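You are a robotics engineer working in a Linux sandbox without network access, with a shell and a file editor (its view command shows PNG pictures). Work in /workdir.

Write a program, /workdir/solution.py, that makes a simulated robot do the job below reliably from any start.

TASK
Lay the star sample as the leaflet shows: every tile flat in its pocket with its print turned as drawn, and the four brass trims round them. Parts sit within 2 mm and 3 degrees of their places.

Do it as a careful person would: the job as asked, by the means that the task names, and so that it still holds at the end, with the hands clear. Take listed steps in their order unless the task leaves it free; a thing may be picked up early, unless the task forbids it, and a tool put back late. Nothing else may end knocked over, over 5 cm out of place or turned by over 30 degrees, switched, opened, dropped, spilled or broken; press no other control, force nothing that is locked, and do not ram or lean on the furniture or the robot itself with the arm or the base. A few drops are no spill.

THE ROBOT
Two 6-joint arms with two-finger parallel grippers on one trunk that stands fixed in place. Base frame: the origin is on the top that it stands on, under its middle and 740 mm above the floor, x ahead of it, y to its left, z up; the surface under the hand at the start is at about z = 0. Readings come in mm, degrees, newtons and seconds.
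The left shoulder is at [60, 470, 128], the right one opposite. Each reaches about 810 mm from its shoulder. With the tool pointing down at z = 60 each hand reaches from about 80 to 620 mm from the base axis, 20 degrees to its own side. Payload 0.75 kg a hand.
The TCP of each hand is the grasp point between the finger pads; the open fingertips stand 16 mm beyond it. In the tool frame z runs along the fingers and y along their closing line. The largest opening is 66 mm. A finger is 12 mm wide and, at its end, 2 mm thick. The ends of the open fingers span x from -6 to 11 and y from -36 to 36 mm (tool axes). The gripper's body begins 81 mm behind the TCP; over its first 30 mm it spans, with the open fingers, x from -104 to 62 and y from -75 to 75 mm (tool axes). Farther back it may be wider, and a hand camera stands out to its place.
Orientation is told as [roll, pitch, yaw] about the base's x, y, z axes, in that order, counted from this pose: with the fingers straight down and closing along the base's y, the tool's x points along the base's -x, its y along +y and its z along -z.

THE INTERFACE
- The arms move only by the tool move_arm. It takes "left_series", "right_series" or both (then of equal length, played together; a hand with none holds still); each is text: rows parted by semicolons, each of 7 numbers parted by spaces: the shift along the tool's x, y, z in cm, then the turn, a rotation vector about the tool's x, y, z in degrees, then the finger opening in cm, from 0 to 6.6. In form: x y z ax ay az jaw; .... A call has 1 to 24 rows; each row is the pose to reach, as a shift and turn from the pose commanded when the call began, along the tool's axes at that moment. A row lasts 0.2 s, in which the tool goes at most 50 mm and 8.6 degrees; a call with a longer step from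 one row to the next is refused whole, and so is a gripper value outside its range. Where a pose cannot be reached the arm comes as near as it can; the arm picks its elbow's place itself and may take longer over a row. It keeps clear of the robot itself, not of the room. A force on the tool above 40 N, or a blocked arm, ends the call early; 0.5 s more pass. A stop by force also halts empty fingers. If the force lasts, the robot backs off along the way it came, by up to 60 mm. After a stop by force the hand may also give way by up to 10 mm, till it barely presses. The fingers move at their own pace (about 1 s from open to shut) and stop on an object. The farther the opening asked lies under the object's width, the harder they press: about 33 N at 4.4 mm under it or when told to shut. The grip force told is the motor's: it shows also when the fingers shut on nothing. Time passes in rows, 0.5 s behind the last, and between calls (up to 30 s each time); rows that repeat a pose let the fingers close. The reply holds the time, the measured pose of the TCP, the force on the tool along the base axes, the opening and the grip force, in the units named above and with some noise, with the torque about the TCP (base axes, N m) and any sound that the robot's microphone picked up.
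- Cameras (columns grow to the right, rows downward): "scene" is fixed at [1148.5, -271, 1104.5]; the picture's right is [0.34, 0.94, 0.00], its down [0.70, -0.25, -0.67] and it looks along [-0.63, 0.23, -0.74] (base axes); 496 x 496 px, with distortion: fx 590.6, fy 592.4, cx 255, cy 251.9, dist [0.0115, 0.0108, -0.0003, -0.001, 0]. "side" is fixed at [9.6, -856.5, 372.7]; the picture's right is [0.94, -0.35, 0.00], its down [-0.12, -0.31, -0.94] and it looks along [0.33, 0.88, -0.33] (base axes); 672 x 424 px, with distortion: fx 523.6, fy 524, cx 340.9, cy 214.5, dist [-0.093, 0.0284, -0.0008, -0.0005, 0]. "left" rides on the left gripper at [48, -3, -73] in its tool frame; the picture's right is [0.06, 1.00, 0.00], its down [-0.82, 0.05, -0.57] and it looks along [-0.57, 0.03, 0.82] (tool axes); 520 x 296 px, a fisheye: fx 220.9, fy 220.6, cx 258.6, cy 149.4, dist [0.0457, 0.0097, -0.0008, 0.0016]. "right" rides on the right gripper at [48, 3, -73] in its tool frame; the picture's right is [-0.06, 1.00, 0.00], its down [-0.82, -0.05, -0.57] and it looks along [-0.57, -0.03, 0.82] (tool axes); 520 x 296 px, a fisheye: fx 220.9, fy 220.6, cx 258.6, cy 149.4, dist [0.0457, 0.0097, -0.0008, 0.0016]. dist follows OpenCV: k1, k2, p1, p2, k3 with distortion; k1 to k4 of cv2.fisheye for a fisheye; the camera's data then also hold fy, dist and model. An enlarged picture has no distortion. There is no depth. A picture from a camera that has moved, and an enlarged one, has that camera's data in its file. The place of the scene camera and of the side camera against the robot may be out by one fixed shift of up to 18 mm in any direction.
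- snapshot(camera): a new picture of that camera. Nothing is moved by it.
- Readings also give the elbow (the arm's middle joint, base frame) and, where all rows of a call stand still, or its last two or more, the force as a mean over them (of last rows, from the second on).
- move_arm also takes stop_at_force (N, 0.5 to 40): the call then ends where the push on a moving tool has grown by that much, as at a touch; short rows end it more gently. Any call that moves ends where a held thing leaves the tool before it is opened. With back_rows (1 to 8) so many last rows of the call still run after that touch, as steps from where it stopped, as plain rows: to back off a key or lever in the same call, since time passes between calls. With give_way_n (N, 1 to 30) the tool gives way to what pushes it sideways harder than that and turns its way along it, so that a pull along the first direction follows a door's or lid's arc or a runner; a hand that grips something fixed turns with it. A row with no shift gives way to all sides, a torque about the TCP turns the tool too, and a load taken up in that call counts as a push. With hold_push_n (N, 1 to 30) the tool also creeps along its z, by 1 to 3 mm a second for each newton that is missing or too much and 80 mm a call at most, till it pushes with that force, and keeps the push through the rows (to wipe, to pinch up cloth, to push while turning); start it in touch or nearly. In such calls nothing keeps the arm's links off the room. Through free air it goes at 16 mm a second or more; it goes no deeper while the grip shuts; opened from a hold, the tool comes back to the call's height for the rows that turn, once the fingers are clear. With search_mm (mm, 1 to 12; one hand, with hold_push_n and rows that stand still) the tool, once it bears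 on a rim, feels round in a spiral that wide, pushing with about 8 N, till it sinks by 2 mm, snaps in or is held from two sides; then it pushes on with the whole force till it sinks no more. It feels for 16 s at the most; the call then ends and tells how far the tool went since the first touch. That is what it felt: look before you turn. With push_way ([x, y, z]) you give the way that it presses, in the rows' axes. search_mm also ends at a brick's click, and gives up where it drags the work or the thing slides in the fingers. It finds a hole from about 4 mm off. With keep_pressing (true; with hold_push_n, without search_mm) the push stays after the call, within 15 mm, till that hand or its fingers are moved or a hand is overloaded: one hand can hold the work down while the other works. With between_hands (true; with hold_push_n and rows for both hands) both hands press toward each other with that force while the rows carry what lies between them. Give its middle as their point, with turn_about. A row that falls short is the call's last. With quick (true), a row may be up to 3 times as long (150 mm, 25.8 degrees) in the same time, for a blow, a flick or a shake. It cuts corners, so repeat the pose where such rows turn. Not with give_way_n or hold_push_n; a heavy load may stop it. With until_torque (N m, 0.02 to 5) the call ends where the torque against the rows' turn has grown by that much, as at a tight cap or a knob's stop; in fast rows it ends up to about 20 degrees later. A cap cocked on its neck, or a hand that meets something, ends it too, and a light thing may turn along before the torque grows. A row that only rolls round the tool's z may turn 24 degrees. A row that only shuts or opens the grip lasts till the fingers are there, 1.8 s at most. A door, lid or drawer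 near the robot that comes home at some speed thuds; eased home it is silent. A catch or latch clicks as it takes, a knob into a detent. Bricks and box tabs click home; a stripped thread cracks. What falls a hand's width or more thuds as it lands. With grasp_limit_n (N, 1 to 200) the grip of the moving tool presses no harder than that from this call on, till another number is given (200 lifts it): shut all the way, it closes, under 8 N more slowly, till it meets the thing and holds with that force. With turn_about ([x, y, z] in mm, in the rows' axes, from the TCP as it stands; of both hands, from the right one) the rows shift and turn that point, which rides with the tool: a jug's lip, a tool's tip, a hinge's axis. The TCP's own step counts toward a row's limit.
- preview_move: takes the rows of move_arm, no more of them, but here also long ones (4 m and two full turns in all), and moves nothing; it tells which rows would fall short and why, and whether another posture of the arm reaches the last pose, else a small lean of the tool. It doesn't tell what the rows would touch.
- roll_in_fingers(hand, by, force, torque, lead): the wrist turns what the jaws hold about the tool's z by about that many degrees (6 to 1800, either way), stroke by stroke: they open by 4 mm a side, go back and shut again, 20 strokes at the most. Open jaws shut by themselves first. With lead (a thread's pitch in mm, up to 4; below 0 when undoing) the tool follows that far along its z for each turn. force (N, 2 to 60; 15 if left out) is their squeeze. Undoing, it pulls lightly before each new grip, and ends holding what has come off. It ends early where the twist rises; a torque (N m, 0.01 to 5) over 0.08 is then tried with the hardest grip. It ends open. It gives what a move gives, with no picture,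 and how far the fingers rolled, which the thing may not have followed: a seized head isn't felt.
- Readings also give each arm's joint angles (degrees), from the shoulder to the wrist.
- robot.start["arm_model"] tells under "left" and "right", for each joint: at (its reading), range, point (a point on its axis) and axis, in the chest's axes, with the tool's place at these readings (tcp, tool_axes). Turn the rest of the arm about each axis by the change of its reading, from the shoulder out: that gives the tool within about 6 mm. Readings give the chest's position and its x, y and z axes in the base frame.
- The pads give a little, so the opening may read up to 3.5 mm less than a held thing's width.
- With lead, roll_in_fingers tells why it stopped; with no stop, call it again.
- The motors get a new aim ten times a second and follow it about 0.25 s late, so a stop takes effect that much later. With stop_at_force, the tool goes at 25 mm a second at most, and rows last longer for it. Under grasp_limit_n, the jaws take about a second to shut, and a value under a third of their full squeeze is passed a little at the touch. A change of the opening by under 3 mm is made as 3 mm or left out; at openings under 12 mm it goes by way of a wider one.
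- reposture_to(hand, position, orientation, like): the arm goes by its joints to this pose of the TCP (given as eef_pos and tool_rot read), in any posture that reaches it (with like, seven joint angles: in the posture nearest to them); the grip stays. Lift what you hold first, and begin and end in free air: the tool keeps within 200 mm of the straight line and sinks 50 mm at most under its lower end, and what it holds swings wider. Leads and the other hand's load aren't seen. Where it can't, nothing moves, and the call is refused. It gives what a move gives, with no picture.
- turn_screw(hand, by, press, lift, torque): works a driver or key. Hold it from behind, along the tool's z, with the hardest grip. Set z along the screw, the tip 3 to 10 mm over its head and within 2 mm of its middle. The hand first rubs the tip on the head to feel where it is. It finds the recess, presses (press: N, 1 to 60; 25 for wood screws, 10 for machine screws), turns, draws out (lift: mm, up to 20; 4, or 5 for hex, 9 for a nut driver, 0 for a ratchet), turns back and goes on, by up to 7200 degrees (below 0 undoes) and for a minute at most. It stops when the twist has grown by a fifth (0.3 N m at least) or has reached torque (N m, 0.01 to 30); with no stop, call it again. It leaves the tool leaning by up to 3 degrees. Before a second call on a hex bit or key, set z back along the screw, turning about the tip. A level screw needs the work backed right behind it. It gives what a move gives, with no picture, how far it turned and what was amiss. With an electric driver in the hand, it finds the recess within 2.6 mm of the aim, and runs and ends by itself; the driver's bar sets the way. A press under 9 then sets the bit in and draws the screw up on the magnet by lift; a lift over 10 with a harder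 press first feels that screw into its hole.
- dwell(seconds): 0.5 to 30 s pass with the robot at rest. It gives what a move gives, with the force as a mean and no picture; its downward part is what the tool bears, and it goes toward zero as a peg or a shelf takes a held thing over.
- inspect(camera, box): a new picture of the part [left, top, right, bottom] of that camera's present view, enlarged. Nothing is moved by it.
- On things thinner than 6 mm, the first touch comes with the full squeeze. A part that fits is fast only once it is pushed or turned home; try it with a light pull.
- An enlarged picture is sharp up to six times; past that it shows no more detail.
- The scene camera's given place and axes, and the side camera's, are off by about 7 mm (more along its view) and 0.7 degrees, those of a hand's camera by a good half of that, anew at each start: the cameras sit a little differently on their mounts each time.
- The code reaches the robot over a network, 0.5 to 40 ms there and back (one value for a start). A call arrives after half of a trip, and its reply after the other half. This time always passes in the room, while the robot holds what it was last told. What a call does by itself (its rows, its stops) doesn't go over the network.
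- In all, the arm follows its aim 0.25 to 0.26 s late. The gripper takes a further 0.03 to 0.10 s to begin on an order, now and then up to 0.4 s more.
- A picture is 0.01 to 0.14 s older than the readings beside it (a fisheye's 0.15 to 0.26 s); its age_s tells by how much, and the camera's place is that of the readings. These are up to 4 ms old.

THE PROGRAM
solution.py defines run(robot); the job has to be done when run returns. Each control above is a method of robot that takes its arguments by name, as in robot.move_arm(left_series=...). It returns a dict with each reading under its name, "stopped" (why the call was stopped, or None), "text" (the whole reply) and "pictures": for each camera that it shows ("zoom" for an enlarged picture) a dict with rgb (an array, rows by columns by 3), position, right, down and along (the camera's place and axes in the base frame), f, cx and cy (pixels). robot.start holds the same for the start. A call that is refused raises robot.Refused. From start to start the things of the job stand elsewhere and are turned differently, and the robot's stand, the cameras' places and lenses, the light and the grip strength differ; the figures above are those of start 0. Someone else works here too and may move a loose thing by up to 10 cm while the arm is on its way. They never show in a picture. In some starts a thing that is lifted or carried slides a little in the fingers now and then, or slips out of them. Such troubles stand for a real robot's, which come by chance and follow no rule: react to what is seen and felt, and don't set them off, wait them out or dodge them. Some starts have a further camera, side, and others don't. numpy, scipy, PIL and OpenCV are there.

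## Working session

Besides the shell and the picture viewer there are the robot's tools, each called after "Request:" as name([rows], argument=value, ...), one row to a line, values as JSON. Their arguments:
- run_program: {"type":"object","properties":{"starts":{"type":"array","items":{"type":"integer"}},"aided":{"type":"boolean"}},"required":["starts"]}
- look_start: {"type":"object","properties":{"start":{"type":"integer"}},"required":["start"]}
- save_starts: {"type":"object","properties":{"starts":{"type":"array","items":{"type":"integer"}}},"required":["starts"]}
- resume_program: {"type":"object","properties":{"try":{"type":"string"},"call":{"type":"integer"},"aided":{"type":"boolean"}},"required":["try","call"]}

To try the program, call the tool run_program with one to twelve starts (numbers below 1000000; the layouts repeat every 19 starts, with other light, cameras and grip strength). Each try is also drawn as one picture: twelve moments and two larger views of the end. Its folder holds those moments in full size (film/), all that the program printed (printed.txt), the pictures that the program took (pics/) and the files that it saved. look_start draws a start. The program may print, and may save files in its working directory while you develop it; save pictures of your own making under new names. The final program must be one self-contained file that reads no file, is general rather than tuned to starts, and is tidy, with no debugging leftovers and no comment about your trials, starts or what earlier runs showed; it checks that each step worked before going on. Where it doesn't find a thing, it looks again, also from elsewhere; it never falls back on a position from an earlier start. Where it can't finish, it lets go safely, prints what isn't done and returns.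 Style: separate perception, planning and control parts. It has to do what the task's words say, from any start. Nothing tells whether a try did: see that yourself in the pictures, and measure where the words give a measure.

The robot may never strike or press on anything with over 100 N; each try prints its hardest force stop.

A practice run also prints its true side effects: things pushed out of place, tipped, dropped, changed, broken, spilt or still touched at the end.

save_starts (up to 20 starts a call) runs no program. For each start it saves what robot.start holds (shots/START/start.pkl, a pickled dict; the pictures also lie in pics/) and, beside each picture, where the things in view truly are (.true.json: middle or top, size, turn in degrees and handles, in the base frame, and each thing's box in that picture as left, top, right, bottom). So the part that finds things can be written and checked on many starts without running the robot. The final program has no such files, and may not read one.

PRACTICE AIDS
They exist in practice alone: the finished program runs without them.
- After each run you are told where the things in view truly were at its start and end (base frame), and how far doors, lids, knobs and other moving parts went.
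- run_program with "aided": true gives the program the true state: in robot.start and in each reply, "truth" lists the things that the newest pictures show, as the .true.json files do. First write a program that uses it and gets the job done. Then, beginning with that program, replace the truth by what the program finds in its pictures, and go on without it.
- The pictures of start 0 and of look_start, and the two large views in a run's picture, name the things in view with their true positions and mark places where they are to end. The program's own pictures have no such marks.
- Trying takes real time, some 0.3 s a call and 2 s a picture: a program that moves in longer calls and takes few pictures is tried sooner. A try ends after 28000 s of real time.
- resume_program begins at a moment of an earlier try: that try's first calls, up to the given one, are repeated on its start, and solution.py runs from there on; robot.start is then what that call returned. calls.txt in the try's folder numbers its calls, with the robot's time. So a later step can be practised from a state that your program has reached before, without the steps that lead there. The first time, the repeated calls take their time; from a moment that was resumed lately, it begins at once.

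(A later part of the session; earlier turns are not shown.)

```bash
cd /workdir; cat src/e_kin.py src/f_plan.py
```

```text
# ======================================================================================================
# Planning: the arms' kinematics
# ======================================================================================================

class Chain:
    """Where an arm's six joints put its tool, and back."""

    JOINTS = [0, 1, 3, 4, 5, 6]

    def __init__(self, start, side):
        model, chest = start["arm_model"][side], np.array(start["chest position"], float)
        self.rest, self.range, axes, points = (np.array(model[key], float)[self.JOINTS]
                                               for key in ("at", "range", "axis", "point"))
        self.axes, self.points = unit(axes), points + chest
        self.tool = frame(model["tcp"] + chest, np.array(model["tool_axes"]).T)

    def forward(self, joints):
        """The tool's pose, and its twist for a degree of each joint."""
        link, axes, points = np.eye(4), [], []
        for axis, point, angle in zip(self.axes, self.points, joints - self.rest):
            axes.append(link[:3, :3] @ axis)
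            points.append(carry(link, point))
            turn = pose(turn=axis * angle)
            turn[:3, 3] = point - turn[:3, :3] @ point
            link = link @ turn
        tool = link @ self.tool
        return tool, np.vstack([np.radians(np.cross(axes, tool[:3, 3] - np.array(points))).T, np.transpose(axes)])

    def place(self, joints):
        return self.forward(joints)[0]

    def solve(self, target, joints):
        """The joint angles near these that reach target, or None."""
        joints = np.array(joints, float)
        for _ in range(40):
            tool, slope = self.forward(joints)
            miss = twist_between(tool, target)
            if np.abs(miss).max() < 1e-3:
                return joints
            step = np.linalg.solve(slope.T @ slope + 1e-4 * np.eye(6), slope.T @ miss)
            joints += step * min(1.0, 20 / np.abs(step).max())
        return None

    def reach(self, target, offsets):
        """The joint readings, with the elbow up and within their ranges, that reach target, or None."""
        joints = np.array([0.0, 20.0, 80.0, 0.0, 80.0, 0.0])
        now, aim = self.place(joints)[:2, 3] - self.points[0, :2], target[:2, 3] - self.points[0, :2]
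        joints[0] = wrapped(np.degrees(np.arctan2(*aim[::-1]) - np.arctan2(*now[::-1]))) * np.sign(self.axes[0, 2])
        tool, slope = self.forward(joints)
        joints[5] = wrapped(yaw_of(target) - yaw_of(tool)) * np.sign(slope[5, 5])
        joints = self.solve(target, joints)
        if joints is None:
            return None
        joints = wrapped(joints - offsets)
        return joints if ((joints > self.range[:, 0]) & (joints < self.range[:, 1])).all() else None

    def span(self, joints):
        """How far out from the shoulder the tool is."""
        return np.linalg.norm(self.place(joints)[:2, 3] - self.points[0, :2])

    def drawn_in(self, target, joints):
        """The joint angles near these that reach target, drawn toward the shoulder as far as need be; or None."""
        inward = np.r_[unit(self.points[0, :2] - target[:2, 3]), 0]
        for distance in np.arange(0.0, 120.0, 4.0):
            found = self.solve(pose(distance * inward) @ target, joints)
            if found is not None and found[2] > 20 and np.abs(found - joints).max() < 90:
                return found
        return None

    def line(self, start, end, pace):
        """The joint angles, at most pace mm apart, along a straight way that begins and ends gently.

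        The tool turns about the vertical and changes its lean evenly, so what it holds level stays level.
        """
        a, b = self.place(start), self.place(end)
        spin = self.forward((start + end) / 2)[1][5] @ (end - start)
        spin += wrapped(bearing(b) - bearing(a) - spin)
        shift, tip = b[:3, 3] - a[:3, 3], twist_between(a, pose(turn=-spin * UP) @ b)[3:]
        turn = max(abs(spin) + np.linalg.norm(tip), np.abs(end - start)[[0, 5]].sum())
        count = int(max(np.linalg.norm(shift) / pace, turn / 7.0)) + 1
        speeds = np.r_[0.5, np.ones(count - 1), 0.4, 0.1] if count > 1 else np.ones(1)
        path = []
        for share in np.cumsum(speeds[:-1]) / speeds.sum():
            tool = twisted(twisted(a, share * np.r_[shift, tip]), np.r_[0, 0, 0, share * spin * UP])
            path.append(self.drawn_in(tool, start + share * (end - start)))
        return [*path, end]


def joint_offsets(sightings, grid):
    """The grid's pose and each arm's joint offsets that best explain the sightings.

    A sighting is an arm, its joint readings and its tool's pose against the grid as its camera saw it.
    """
    arms = list(dict.fromkeys(arm for arm, _, _ in sightings))

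    def unpack(values):
        return pose((*values[:2], 0), (0, 0, values[2])), dict(zip(arms, values[3:].reshape(-1, 6)))

    def errors(values):
        place, offsets = unpack(values)
        misses = [twist_between(arm.chain.place(joints + offsets[arm]), place @ tool) / (1, 1, 1, 0.25, 0.25, 0.25)
                  for arm, joints, tool in sightings]
        return np.concatenate([*misses, values[3:] / 2.0])

    start = np.r_[grid[:2, 3], yaw_of(grid), np.zeros(6 * len(arms))]
    return unpack(least_squares(errors, start, loss="soft_l1", f_scale=2.0).x)


# ======================================================================================================
# Planning: what goes where, with which hand and which grasp
# ======================================================================================================

TILE_TOP = FLOOR + TILE_HEIGHT
TRIM_RADIUS = 113.5
TRAVEL_HEIGHT, MEETING_HEIGHT = 60.0, 72.0
LEANS = (0, 10, -10, 18, -18, 26, -26, 33, -33)
HAND_BODY = np.array(list(itertools.product((-104, 62), (-75, 75), (-81, -111))), float)
CAMERA_PLACE = np.array([48.0, 0.0, -73.0])


class Slot:
    """The place of one part in the grid's axes, the leaflet's step that fills it, and what lies there."""

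    def __init__(self, step, kind, place):
        self.step, self.kind, self.pose, self.part = step, kind, place, None

    def __str__(self):
        return f"the {self.kind} {'' if self.kind == 'trim' else 'tile '}of step {self.step} at " \
               f"({self.pose[0, 3]:.0f}, {self.pose[1, 3]:.0f}) mm from the grid's middle"

    def places(self):
        """The poses in which a part is right here: a corner tile's star looks the same four ways round."""
        return [self.pose @ pose(turn=(0, 0, yaw)) for yaw in ((0, 90, 180, 270) if self.kind == "corner" else (0,))]


def leaflet():
    """The leaflet's steps 2 to 6; the star is one quarter, repeated four times round the middle."""
    near, far = PITCH / 2, 3 * PITCH / 2
    quarter = [("centre", near, near, 180), ("point", far, near, -90), ("point", near, far, 90),
               ("corner", far, far, 0), ("trim", 0, TRIM_RADIUS, 0)]
    slots = []
    for turn, (kind, x, y, yaw) in itertools.product((0, 90, 180, 270), quarter):
        place = pose(turn=(0, 0, turn)) @ pose((x, y, FLOOR), (0, 0, yaw))
        point_step = 3 if abs(place[0, 3]) > abs(place[1, 3]) else 4
        slots.append(Slot({"centre": 2, "point": point_step, "corner": 5, "trim": 6}[kind], kind, place))
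    return sorted(slots, key=lambda slot: slot.step)


def fingertip_height(tool, opening=0.0):
    """The height of the lowest corner of the fingers' ends."""
    return carry(tool, [FINGERTIP + (x, y * opening / 2, 0) for x in (-5, 5) for y in (-1, 1)])[:, 2].min()


def at_height(tool, height):
    return raised(tool, height - fingertip_height(tool))


def at_least(tool, height):
    return at_height(tool, max(height, fingertip_height(tool)))


def face_towards(part, direction=UP):
    """The middle of the face round a part's x axis that looks most that way, in the part's axes; z points out."""
    corners = part.shape.corners
    turn = max((pose(turn=(roll, 0, 0)) for roll in (0, 90, 180, 270)), key=lambda a: direction @ (part.pose @ a)[:3, 2])
    return pose((corners.min(0) + corners.max(0) + turn[:3, 2] * np.ptp(corners, axis=0)) / 2) @ turn


def is_near(a, b):
    """Whether a part at one pose is nearly in the other."""
    return (np.abs(twist_between(a, b)) < (8, 8, 12, 20, 20, 14)).all()


def hand_of(arm):
    """An arm's fingers as a thing that hides what is behind it."""
    return Thing("hand", arm.tool, Shape(np.vstack(finger_corners(arm.width))))


def on_its_side(part):
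    return abs(part.pose[2, 1]) > abs(part.pose[2, 2])


class Grasp:
    """A way to take a part from one face.

    yaw and lean turn the hand against that face and shift moves it along; the fingertips reach depth below
    the face and stand off by gap while open.
    """

    def __init__(self, part, yaw, lean, shift=0.0, direction=UP):
        self.part, self.yaw, self.lean, self.shift, self.face = part, yaw, lean, shift, face_towards(part, direction)
        self.breadth, self.thickness = (np.ptp(part.shape.corners, axis=0) @ np.abs(self.face[:3, :3]))[1:]
        self.depth = self.full_depth = 1.5 + self.thickness / 3
        self.gap = 7.0

    @property
    def opening(self):
        return self.breadth + 2 * self.gap

    def tool_at(self, place):
        """The tool's pose when the part has this pose."""
        tool = tool_pose((self.shift, 0, 0), self.yaw, self.lean) @ pose(-FINGERTIP)
        return place @ self.face @ at_height(tool, -self.depth)

    def tool_over(self, spot):
        """The tool's pose when the part rests on a level spot with the gripped face up."""
        return self.tool_at(raised(spot, self.thickness) @ inverse(self.face))

    @property
    def tool(self):
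        return self.tool_at(self.part.pose)

    @property
    def end_view(self):
        """The pose, turned as for the grasp, that has that end of a trim close before the camera which is on its side."""
        face, tool = self.part.pose @ self.face, self.tool
        end = carry(face, (np.sign(face[:3, 0] @ tool[:3, 0]) * (TRIM_LENGTH - TRIM_WIDTH) / 2, 0, 0))
        return pose(end - carry(tool, (20, 0, 50))) @ tool

    def room(self, obstacles):
        """The least distance from the obstacles at which the fingers come down and close."""
        spots = [(x * (5 + 0.3 * up), y * (2 + 0.45 * up), -up) for x in (-1, 0, 1) for y in (0, 1) for up in (0, 7, 16)]
        openings = (self.opening, self.breadth + 1)
        points = carry(self.tool, np.vstack([finger_points(o, sign, spots) for o in openings for sign in (1, -1)]))
        return min([thing.distance(points) for thing in obstacles if thing is not self.part], default=np.inf)

    def make_room(self, obstacles):
        """Open the fingers less, or grip less deep, where neighbours are close; returns what that costs."""
        near = [thing for thing in obstacles if thing.distance([self.tool[:3, 3]]) < 60]
        choices = []
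        for self.depth, self.gap in itertools.product((self.full_depth, 4.0), (7.0, 5.0, 3.5, 2.5)):
            room = min(self.room(near), self.gap / 2)
            cost = 20 / room ** 2 + 2 * (self.full_depth - self.depth) if room > 0.5 else np.inf
            choices.append((cost, self.depth, self.gap))
        cost, self.depth, self.gap = min(choices)
        return cost


def strain(arm, tool):
    """What it costs to work at a pose: a straight elbow or wrist, a wound-up wrist, a flat view, the leaflet near.

    A pose at which something has gone wrong before costs more, so that the next try is made another way.
    """
    joints = arm.chain.reach(at_least(tool, TRAVEL_HEIGHT + 5), arm.offsets)
    if joints is None or joints[2] < 30 or joints[4] < 22 or abs(joints[5]) > 167:
        return np.inf
    sight, body = unit(tool[:3, :3] @ (FINGERTIP - CAMERA_PLACE)), carry(tool, HAND_BODY)
    excess = [(abs(joints[2] - 100) - 35) / 8, (42 - joints[4]) / 5, (abs(joints[5]) - 120) / 40,
              (np.degrees(np.arccos(-sight[2])) - 28) / 8, ((body[:, 0] - body[:, 2] / 2).max() - 470) / 15]
    failed = sum((np.abs(twist_between(tool, each)) < (20, 20, 60, 8, 8, 25)).all() for each in arm.troubles)
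    return (np.maximum(excess, 0) ** 2).sum() + 3 * failed


def stretch(arm, *places):
    """A quick measure of how hard it is for an arm to reach these places."""
    return sum((np.linalg.norm(place[:2, 3] - arm.chain.points[0, :2]) / 560) ** 12 for place in places)


def cheapest(choices):
    """The rest of the choice that begins with the least cost, or None if none can be done."""
    cost, *choice = min(choices, key=lambda choice: choice[0], default=[np.inf])
    return choice if cost < np.inf else None


def overhead(arms, place, height=240.0, yaws=(90, -90), towards=None):
    """The easiest (arm, pose), the first arm for choice, to look straight down on a place; or None.

    With the usual yaws the place's x runs across the picture. The view opens to the side of towards, if it can.
    """
    choices = []
    for (order, arm), yaw, lean in itertools.product(enumerate(arms), yaws, (10, 18, 2, -8)):
        tool = tool_pose((*place[:2, 3], height), yaw_of(place) + yaw, lean) @ pose(-CAMERA_PLACE)
        away = towards is not None and tool[:2, 0] @ (towards - place[:3, 3])[:2] > 0
        choices.append((strain(arm, tool) + stretch(arm, place) + abs(lean - 10) / 6 + 4 * away + order, arm, tool))
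    return cheapest(choices)


def best_press(arms, place):
    """The easiest (arm, pose) to set the fingertips on a place, or None."""
    tools = [(lean, tool_pose(place[:3, 3], yaw_of(place) + yaw, lean) @ pose(-FINGERTIP))
             for yaw in (0, 90, 180, 270) for lean in LEANS]
    return cheapest((strain(arm, tool) + (lean / 12) ** 2, arm, tool) for arm in arms for lean, tool in tools)


def pairings(arms, parts, slots, grid, first=None):
    """The parts and slots of one kind as (part, slot) for the next step, matched so that all stay within easy reach.

    The part first, if there is one, gets a slot of that step and heads the list.
    """
    costs = np.array([[min(stretch(arm, part.pose, grid @ slot.pose) for arm in arms) for slot in slots]
                      for part in parts]).reshape(len(parts), len(slots))
    due, urgent = np.array([slot.step == slots[0].step for slot in slots]), np.array([part is first for part in parts])
    pairs = [(parts[i], slots[j]) for i, j in zip(*linear_sum_assignment(costs - 1e4 * np.outer(1 + urgent, due)))
             if due[j]]
    return sorted(pairs, key=lambda pair: (pair[0] is not first, stretch(arms[0], pair[0].pose)))


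def best_grasp(arms, part, places, obstacles):
    """The easiest (arm, grasp, index of a place) to bring a part to one of these poses, or None."""
    choices, is_trim = [], part.kind == "trim"
    ways = itertools.product((0, 180), (0, 25, -25, 45, -45)) if is_trim else [(yaw, 0) for yaw in (0, 90, 180, 270)]
    for (yaw, shift), lean in itertools.product(ways, LEANS):
        grasp = Grasp(part, yaw, lean, shift)
        cost = grasp.make_room(obstacles) + (lean / 12) ** 2 + (shift / 15) ** 2
        for arm in arms:
            if stretch(arm, part.pose) < 25 and cost < min([choice[0] for choice in choices], default=np.inf):
                taking = cost + strain(arm, grasp.tool) + (strain(arm, grasp.end_view) / 2 if is_trim else 0)
                choices += [(taking + strain(arm, grasp.tool_at(place)), arm, grasp, k)
                            for k, place in enumerate(places) if taking < np.inf]
    return cheapest(choices)


def leads_on(arms, kind, spot, places):
    """Whether a part that is put down at a spot can be brought from there to one of these poses."""
    return best_grasp(arms, Thing(kind, spot), places, []) is not None


def best_handover(arms, trim, middle, spots, obstacles):
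    """The easiest way to stand a lying trim up: (giver, its grasp, the trim's meeting pose, taker, its grasp, spot).

    The hands meet near middle, each tilted halfway to its own side, and hold the trim side by side. A trim that
    has toppled off its board has its top turned away from the middle, so that face is the one to come up.
    """
    givings, top = [], (0, np.sign(trim.position[1] - middle[1]), 0) @ trim.pose[:3, :3]
    for (giver, taker), yaw, lean, shift in itertools.product((arms, arms[::-1]), (0, 180), LEANS[:5], (18, -18)):
        first, direction = Grasp(trim, yaw, lean, shift), unit(UP + (0, taker.outward, 0))
        taking = first.make_room(obstacles) + strain(giver, first.tool) + strain(giver, first.end_view) / 2
        for turn, ahead in itertools.product((0, 180), (0, 40)) if taking < np.inf else ():
            face = pose((middle[0] + ahead, middle[1], MEETING_HEIGHT), (45 * taker.outward, 0, 0))
            meeting = face @ pose(turn=turn * UP) @ inverse(first.face)
            cost = taking + (lean / 10) ** 2 + strain(giver, first.tool_at(meeting))
            givings.append((cost + 15 * (direction @ meeting[:3, :3] @ top < 0), giver, first, meeting, taker, direction))
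    choices = []
    for giving, giver, first, meeting, taker, direction in sorted(givings, key=lambda each: each[0])[:6]:
        for yaw, lean in itertools.product((0, 180), LEANS[:5]):
            second = Grasp(Thing("trim", meeting), yaw, lean, -first.shift, direction)
            cost = giving + (lean / 10) ** 2 + strain(taker, second.tool)
            choices += [(cost + strain(taker, second.tool_over(spot)), giver, first, meeting, taker, second, spot)
                        for spot in spots if cost < np.inf]
    return cheapest(choices)
```

```bash
cd /workdir; cat src/g_arm.py src/h_bench.py
```

```text
# ======================================================================================================
# Control: one soft arm and its camera
# ======================================================================================================

WIDE, CLOSE = (112, 0, 408, 296), (150, 0, 370, 220)


class Mishap(Exception):
    """A step did not go as planned: the hand met something, lost its load, or a thing was not where expected."""


class GridLost(Mishap):
    """The grid does not show where it was."""


class Load:
    """A part in the fingers, in the tool's axes: what was known as it was gripped, and how it sits now.

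    Its refuge is a pose of the tool at which it can be let go, over a surface at the height floor.
    """

    def __init__(self, grasp, tool):
        self.part, self.breadth, self.opening = grasp.part, grasp.breadth, grasp.opening
        self.refuge, self.floor = tool, grasp.part.bottom
        self.known = grasp.part.carried(inverse(tool))
        face = aligned(self.known.pose @ grasp.face, np.array([0.0, 1.0, 0.0]))
        face[1, 3] = 0
        self.known.pose = self.pose = face @ inverse(grasp.face)
        free = np.diag([1, 0, 1, 0, 1, 0])
        self.known.spread = free @ self.known.spread @ free + spread_of((0.2, 0.5, 0.2), (0.4, 0.3, 0.6))


class Arm:
    """Brings the fingers to poses in the room, allowing for the joints' offsets, sag and friction.

    A joint only follows once its command is some way ahead, so the commands lead the joints by the middle
    (sag) and the half width (slack) of that dead band. Both are learned further from every small step.
    """

    SCATTER = np.array([0.08, 0.14, 0.18, 0.15, 0.2, 0.18])

    def __init__(self, robot, side):
        self.robot, self.side, self.outward = robot, side, 1 if side == "left" else -1
        self.chain = Chain(robot.start, side)
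        self.offsets, self.drift = np.zeros(6), np.zeros(6)
        self.sag, self.slack = np.array([0, -1.1, -0.58, 0, 0, 0]), np.array([0.3, 0.66, 0.43, 0.07, 0.13, 0.18])
        self.mounts, self.mount_error, self.white = {}, np.eye(4), np.ones(3)
        self.opening, self.load, self.troubles = FULL_OPENING, None, []
        self.read(robot.start)
        self.command = self.reading

    def read(self, reply):
        def value(name):
            return np.array(reply[f"{self.side}_{name}"], float)
        axes = Rotation.from_euler("xyz", value("tool_rot"), degrees=True).as_matrix() @ TOOL_DOWN
        self.reading, self.all_joints = frame(value("eef_pos"), axes), value("joint angles")
        joints = self.chain.solve(self.reading, self.all_joints[Chain.JOINTS])
        self.joints = self.all_joints[Chain.JOINTS] if joints is None else joints
        self.width, self.force = float(value("grip_width")), value("contact_force")

    @property
    def tool(self):
        """Where the tool is believed to be in truth."""
        return twisted(self.chain.place(self.joints + self.offsets), self.drift)

    @property
    def holds(self):
        return self.load is not None and abs(self.width - self.load.breadth + 1) < 2.5

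    def locate(self, tool):
        """Take it that the tool is now at this pose."""
        self.drift = twist_between(self.chain.place(self.joints + self.offsets), tool)

    def joints_for(self, tool):
        joints = self.chain.reach(twisted(tool, -self.drift), self.offsets)
        if joints is None:
            raise Mishap("a pose is out of reach")
        return joints

    def look(self, box=WIDE):
        picture = self.robot.inspect(camera=self.side, box=list(box))["pictures"]["zoom"]
        if box not in self.mounts:
            axes = np.transpose([picture["right"], picture["down"], picture["along"]])
            self.mounts[box] = inverse(self.reading) @ frame(picture["position"], axes)
            self.mounts[box][:3, 3] = next(iter(self.mounts.values()))[:3, 3]
        return View(picture, self.mount_error @ self.mounts[box], self.tool, self.width, self.white)

    def lead(self, joints, way=0.0):
        """The pose to command for these angles when the joints move this way; the shoulder lags more far out."""
        far = np.eye(6)[1] * (self.chain.span(joints) - 450) / 100
        return self.chain.place(joints + self.sag - 0.28 * far + way * (self.slack + 0.1 * far))

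    def call(self, control, **arguments):
        try:
            reply = control(**arguments)
        except self.robot.Refused as refusal:
            raise Mishap(str(refusal)) from refusal
        self.read(reply)
        if reply["stopped"]:
            self.command = self.lead(self.joints)
            raise Mishap(reply["stopped"])

    def send(self, poses):
        """Command these poses, one row each."""
        for first in range(0, len(poses), 24):
            part, back = poses[first:first + 24], inverse(self.command)
            twists = [twist_between(np.eye(4), back @ each) for each in part]
            rows = [" ".join(f"{v:.4f}" for v in (*t[:3] / 10, *t[3:], self.opening / 10)) for t in twists]
            self.call(self.robot.move_arm, **{f"{self.side}_series": "; ".join(rows)})
            self.command = part[-1]

    def move(self, *tools, pace=30.0):
        """Move the tool through these poses on straight lines."""
        path, way, rows = [self.joints], np.zeros(6), []
        for tool in tools:
            path += self.chain.line(path[-1], self.joints_for(tool), pace)
        if any(joints is None for joints in path):
            raise Mishap("the way is out of reach")
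        for before, after in zip(path, path[1:]):
            way = np.where(np.abs(after - before) > 0.01, np.sign(after - before), way)
            rows += [self.lead(joints, way) for joints in ([after] if rows else [before, after])]
        self.send([*rows, rows[-1], self.lead(path[-1])])

    def miss(self, tool):
        """The twist that the fingertips still have to make, in the level axes of that pose."""
        twist = twist_between(self.tool @ pose(FINGERTIP), tool @ pose(FINGERTIP))
        return (twist.reshape(2, 3) @ heading(tool)).ravel()

    def nudge(self, tool, tolerance, clearance=0.0):
        """One small step toward a pose, or to clearance mm above it.

        Every joint that moves ends a little off, so of the three big ones only those move that have to.
        """
        now, slope = self.chain.forward(self.joints + self.offsets)
        slope[:3] += np.radians(np.cross(slope[3:].T, now[:3, :3] @ FINGERTIP)).T
        slope = np.kron(np.eye(2), heading(tool).T) @ slope / tolerance[:, None]
        miss, choices = self.miss(tool) / tolerance, []
        for big in itertools.product((0, 1), repeat=3):
            moved = np.r_[big, 1, 1, 1]
            solver = np.linalg.pinv(slope * moved)
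            spread = np.linalg.norm(slope * moved * self.SCATTER, axis=1)
            if (np.abs(miss - slope @ solver @ miss) < 0.7).all():
                choices.append((spread @ spread, spread[2], moved, solver))
        _, spread, moved, solver = min(choices, key=lambda choice: choice[0])
        step = solver @ miss
        lift = max(clearance / tolerance[2], 1.2 * spread - 0.7, 0.0)
        if clearance:
            step += lift * np.linalg.pinv((slope * moved)[[0, 1, 2, 5]])[:, 2]
            way = np.sign(step)
        else:
            way, step = np.sign(step), step + lift * solver[:, 2]
        way *= moved * np.clip(np.abs(step) / 0.1 + (np.arange(6) < 3), 0, 1)
        start, shares = self.joints, [0.3, 0.6, 0.8, 0.95, 1, 1] if np.abs(step).max() > 1 else [1, 1]
        self.send([*(self.lead(start + share * step, way) for share in shares), self.lead(start + step)])
        short = 0.12 * np.clip(start + step - self.joints, -0.6, 0.6) * (step * way > 0.2)
        self.sag, self.slack = self.sag + short, np.clip(self.slack + short * way, 0.03, 1.2)

    def grip(self, opening):
        self.opening = opening
        self.send([self.command])

    def reseat(self, tool):
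        """Go to a pose in free air by the joints, which also tells again exactly what is commanded."""
        like = self.all_joints.copy()
        like[Chain.JOINTS] = self.joints_for(tool)
        command = self.lead(like[Chain.JOINTS])
        angles = Rotation.from_matrix(command[:3, :3] @ TOOL_DOWN).as_euler("xyz", degrees=True)
        self.call(self.robot.reposture_to, hand=self.side, position=command[:3, 3].tolist(),
                  orientation=angles.tolist(), like=like.tolist())
        self.command = command


# ======================================================================================================
# Control: looking round and keeping track of what lies where
# ======================================================================================================

class Bench:
    """The two arms and all that is known of the grid, the loose parts and the laid ones."""

    def __init__(self, robot):
        self.arms = [Arm(robot, "left"), Arm(robot, "right")]
        self.grid, self.loose, self.slots = Thing("grid", pose((300, 0, 0))), [], leaflet()
        self.busy, self.boards = None, []

    @property
    def laid(self):
        return [slot.part for slot in self.slots if slot.part]

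    @property
    def obstacles(self):
        block = Shape(list(itertools.product((-RIM_OUTER, RIM_OUTER), (-RIM_OUTER, RIM_OUTER), (0, RIB_TOP))))
        return [*self.loose, *self.laid, Thing("grid", self.grid.pose, block)]

    @property
    def busy_first(self):
        return sorted(self.arms, key=lambda arm: arm is not self.busy)

    def on_grid(self, part):
        return np.abs(carry(inverse(self.grid.pose), part.middle)[:2]).max() < RIM_OUTER

    def is_clear(self, part, place, margin):
        """Whether a part would keep this far from all other loose ones in that pose."""
        outline = carry(place, part.shape.point)
        return all(other.distance(outline) > margin for other in self.loose if other is not part)

    def spots(self, part):
        """The free poses in which a part can be put down for a while: before or behind the grid, or on a board."""
        away = RIM_OUTER + (35 if part.kind == "trim" else 55)
        middle = np.mean([board[1] for board in self.boards] or [0.0])
        spots = [pose((x, middle, 0), (0, 0, 90)) for x in self.grid.position[0] + (-away, away) if 105 < x < 465]
        spots += [pose((*board, BOARD_TOP)) for board in self.boards]
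        block = self.obstacles[-1]
        return [spot @ pose(turn=turn * UP) for spot in spots for turn in (0, 180)
                if self.is_clear(part, spot, 15) and block.distance(carry(spot, part.shape.point) * (1, 1, 0)) > 12]

    def parking(self, arm):
        return tool_pose((230, arm.outward * 400, 230))

    def use(self, arm):
        """Let this arm (or none) have the bench: the other one goes up and to its own side."""
        if self.busy not in (arm, None):
            self.park(self.busy)
        self.busy = arm

    def park(self, arm):
        self.rise(arm, 130)
        arm.move(self.parking(arm), pace=45)

    def rise(self, arm, height):
        """Bring the fingertips straight up to at least this height, drawing in as far as the reach demands."""
        if fingertip_height(arm.tool) < height - 8:
            joints = arm.chain.drawn_in(twisted(at_height(arm.tool, height), -arm.drift), arm.joints + arm.offsets)
            if joints is None:
                raise Mishap("the hand cannot be raised")
            arm.move(twisted(arm.chain.place(joints), arm.drift), pace=20)

    def travel(self, arm, goal, opening=None):
        """Go to a pose above the work; large turns are made well back from the leaflet."""
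        self.use(arm)
        self.rise(arm, TRAVEL_HEIGHT)
        arm.drift, arm.opening, way = np.zeros(6), opening or arm.opening, []
        if abs(arm.joints_for(goal) - arm.joints)[5] > 50 or arm.load and arm.load.part.kind == "trim":
            way = [pose((370 - tool[0, 3], 0, 0)) @ tool for tool in (arm.tool, goal) if tool[0, 3] > 380]
        arm.move(*way, goal, pace=30 if arm.load else 45)

    def view_from(self, arm, tool, box=WIDE):
        self.travel(arm, tool, FULL_OPENING)
        return arm.look(box)

    def view_down(self, place, box=WIDE, **way):
        """A view from straight above a place; the arm that took it is the busy one."""
        choice = overhead(self.busy_first, place, **way)
        if choice is None:
            raise Mishap("a place cannot be looked at")
        return self.view_from(*choice, box)

    def calibrate(self):
        """Find the grid, and learn from several views of it each camera's mount and each arm's joint offsets."""
        for arm in self.arms:
            arm.reseat(tool_pose((*arm.tool[:2, 3], 260)))
        for arm in self.arms:
            arm.move(self.parking(arm), pace=45)
        for _ in range(4):
            try:
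                sightings = [sighting for arm in self.arms for sighting in self.study_grid(arm)]
                self.grid.pose, offsets = joint_offsets(sightings, self.grid.pose)
                for arm in self.arms:
                    arm.offsets, arm.drift = offsets[arm], np.zeros(6)
                dbg('grid', self.grid.position, yaw_of(self.grid.pose), [a.offsets for a in self.arms], 'worst', np.abs([twist_between(a.chain.place(q + a.offsets), self.grid.pose @ T) for a, q, T in sightings]).max(0))
                first = self.arms[0]
                return self.sight_grid(first, self.view_from(first, tool_pose(self.grid.position + (-80, 80, 110))))
            except Mishap as mishap:
                dbg('survey', mishap)
                self.free_hands()
        raise Mishap("the grid could not be made out")

    def study_grid(self, arm):
        """Sightings of the grid from four sides; the fingers, seen in all, tell how the camera is mounted."""
        views, joints = [self.find_grid(arm)], [arm.joints]
        floor = carry(self.grid.pose, [slot.pose[:3, 3] for slot in self.slots])
        colour = np.median(views[0].colours(floor, views[0].cover([]), 0.0), 0) * arm.white
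        arm.white = colour / colour.mean()
        for x, y, yaw in ((-90, 70, 0), (-10, 40, 90), (40, 80, -120)):
            arm.move(tool_pose(self.grid.position + (x, arm.outward * y, 110), arm.outward * yaw), pace=45)
            views.append(arm.look())
            joints.append(arm.joints)
        correction = fit_fingers(views)
        if correction is None:
            raise Mishap("the fingers could not be made out")
        arm.mount_error = correction @ arm.mount_error
        views[0].tool = views[0].tool @ inverse(correction)
        for k, view in enumerate(views):
            view.mount = correction @ view.mount
            if k:
                drift = twist_between(arm.chain.place(joints[k - 1]), views[k - 1].tool)
                view.tool = twisted(arm.chain.place(joints[k]), drift)
                self.sight_grid(arm, view, loose=3.0)
        return [(arm, angles, inverse(self.grid.pose) @ view.tool) for angles, view in zip(joints, views)]

    def find_grid(self, arm):
        """Find the grid afresh from high above; what is laid in it goes with it. Returns the view."""
        for x, y, yaw in ((230, 30, 0), (160, 90, 0), (280, 110, -40), (200, -20, 30)):
            view = self.view_from(arm, tool_pose((x, arm.outward * y, 230), arm.outward * yaw))
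            place = locate_grid(view, [inverse(self.grid.pose) @ part.pose for part in self.laid], self.laid)
            if place is not None:
                for part in self.laid:
                    part.pose = place @ inverse(self.grid.pose) @ part.pose
                self.grid.pose = place
                arm.locate(view.tool)
                return view
        raise Mishap("the grid is not in sight")

    def sight_grid(self, arm, view, loose=1.0, others=()):
        """Tell from a view where the tool is against the grid; loose scales how far off it may be.

        Returns the Edges of the grid and of each laid part.
        """
        believed, landmarks = view.tool, [self.grid, *self.laid]
        scale = loose * pixels_per_mm(view, carry(believed, FINGERTIP) * (1, 1, 0) + (0, 0, FLOOR))
        found = fit(view, landmarks, narrowing(max(5 * scale, 5)), spread_of(3 * loose, 0.7 * loose), others=others)
        share = sum(edges.count(2.0) for edges in found.values()) / max(sum(edges.expected for edges in found.values()), 60)
        jump = twist_between(believed @ pose(FINGERTIP), view.tool @ pose(FINGERTIP))
        view.note = 'grid %.2f %s' % (share, jump[[0, 1, 2, 5]])
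        if share < 0.5 or np.linalg.norm(jump[:3]) > 9 * loose or np.linalg.norm(jump[3:]) > 2 * loose:
            dbg(view.note)
            raise GridLost("the grid is not where it was")
        arm.locate(view.tool)
        return found

    def scan(self, view, middle, half):
        """Note the loose parts that a view shows round middle; returns those that were not known yet."""
        new = []
        for tile in find_tiles(view, middle, half, self.laid):
            same = [part for part in self.loose
                    if part.kind == tile.kind and np.linalg.norm((part.position - tile.position)[:2]) < 20]
            self.loose = [part for part in self.loose if part not in same] + [tile]
            new += [] if same else [tile]
        trims = [part for part in self.loose + self.laid if part.kind == "trim"]
        bars = [Thing("trim", raised(bar, -TRIM_HEIGHT / 2), rough=True) for bar in bar_guesses(view, middle, half, trims)]
        self.loose += bars
        return new + bars

    def study_trim(self, trim):
        """Look straight down on a rough trim to tell exactly where and how it lies; forget it if it is not there."""
        place = pose(trim.middle, (0, 0, yaw_of(trim.pose)))
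        for side in (None, None, 1, -1):
            view = self.view_down(place, towards=side and carry(place, (0, side, 0)))
            known = [part for part in self.loose + self.laid if part.kind == "trim" and not part.rough]
            bars = bar_guesses(view, place[:3, 3], 180, known)
            if not bars:
                self.loose.remove(trim)
                return
            place = min(bars, key=lambda bar: np.linalg.norm(carry(inverse(place), bar[:3, 3]) * (0.2, 1, 0)))
            trim.pose = raised(place, -TRIM_HEIGHT / 2)
            if (np.abs(carry(inverse(place), view.camera[:3, 3])[:2]) < (25, 11)).all():
                seen = identify_trim(view, place, known)
                dbg('   study', place[:2, 3], ' '.join('%.0f/%.2f/%d' % (s, e.share(), ends_seen(e)) for s, e in sorted(identify_trim.fits, key=lambda x: -x[0])[:6]), seen and (seen.middle, round(yaw_of(seen.pose), 1), seen.pose[2, :3]))
                if seen:
                    trim.pose, trim.spread, trim.rough = seen.pose, seen.spread, False
                    self.loose = [part for part in self.loose if not part.rough or trim.distance([part.middle]) > 5]
                    return

    def missing(self, kind):
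        wanted = sum(slot.kind == kind and not slot.part for slot in self.slots)
        return wanted - sum(part.kind == kind for part in self.loose)

    def search(self, kinds):
        """Look over the bench, the likeliest places first, till enough parts of these kinds are known."""
        for x, y in ((220, 245), (220, 380), (140, 160), (320, 300), (140, 330), (300, 130), (260, 520), (200, 10)):
            for arm in self.busy_first:
                if all(self.missing(kind) <= 0 for kind in kinds):
                    return
                spot = np.array([x, self.grid.position[1] + arm.outward * y, 250])
                self.scan(self.view_from(arm, tool_pose(spot)), spot + (110, 0, 0), 240)

    def survey(self):
        """Find all the tiles; the middle of those on either side is the middle of a board."""
        self.search(["centre", "point", "corner"])
        for side in (1, -1):
            row = [part.position[:2] for part in self.loose
                   if part.kind != "trim" and side * (part.position - self.grid.position)[1] > 0]
            self.boards += [np.mean(row, 0)] if len(row) > 4 else []

    def gather(self, kind):
        """The loose parts of one kind whose poses are known, looked for first if there are too few."""
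        for _ in range(2):
            self.search([kind])
            for part in sorted(self.loose, key=lambda part: stretch(self.busy_first[0], part.pose)):
                if part.kind == kind and part.rough and part in self.loose:
                    self.study_trim(part)
            if kind != "trim" or self.missing(kind) <= 0:
                break
        return [part for part in self.loose if part.kind == kind and not part.rough]

    def look_for(self, part):
        """Look down on where a part was last; returns what is found anew of its kind near there, or None."""
        self.loose = [each for each in self.loose if each is not part]
        place = pose(part.middle, (0, 0, yaw_of(part.pose)))
        for yaws in ((90, -90), (0, 180)):
            view = self.view_down(place, yaws=yaws)
            found = [each for each in self.scan(view, place[:3, 3], 200) if each.kind == part.kind]
            if found:
                found = min(found, key=lambda each: np.linalg.norm(each.middle - part.middle))
                if found.rough:
                    self.study_trim(found)
                return found if found in self.loose else None
        return None

    def doubtful(self):
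        """The slots whose parts do not show in their places in views of the whole sample."""
        unseen = [slot for slot in self.slots if slot.part]
        for yaw, height in ((90, 300), (0, 300), (180, 280), (-90, 280)):
            if unseen:
                view = self.view_down(self.grid.pose, height=height, yaws=(yaw,))
                found = self.sight_grid(self.busy, view, 1.5)
                dbg('   overview', ' '.join('%.2f' % (found[slot.part].count(1.6) / max(found[slot.part].expected, 30)) for slot in unseen))
                unseen = [slot for slot in unseen if found[slot.part].count(1.6) < 0.7 * max(found[slot.part].expected, 30)]
        return unseen

    def free_hands(self):
        """After a mishap: get both hands up into free air and make sure of what they are commanded."""
        for arm in self.busy_first[::-1]:
            if not arm.holds and arm.load:
                arm.load, arm.opening = None, arm.load.opening
            try:
                self.rise(arm, TRAVEL_HEIGHT + 10)
            except Mishap as mishap:
                print(f"The {arm.side} hand did not rise freely: {mishap}")
            arm.reseat(at_least(arm.tool, TRAVEL_HEIGHT + 15) if arm is self.busy else self.parking(arm))
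```

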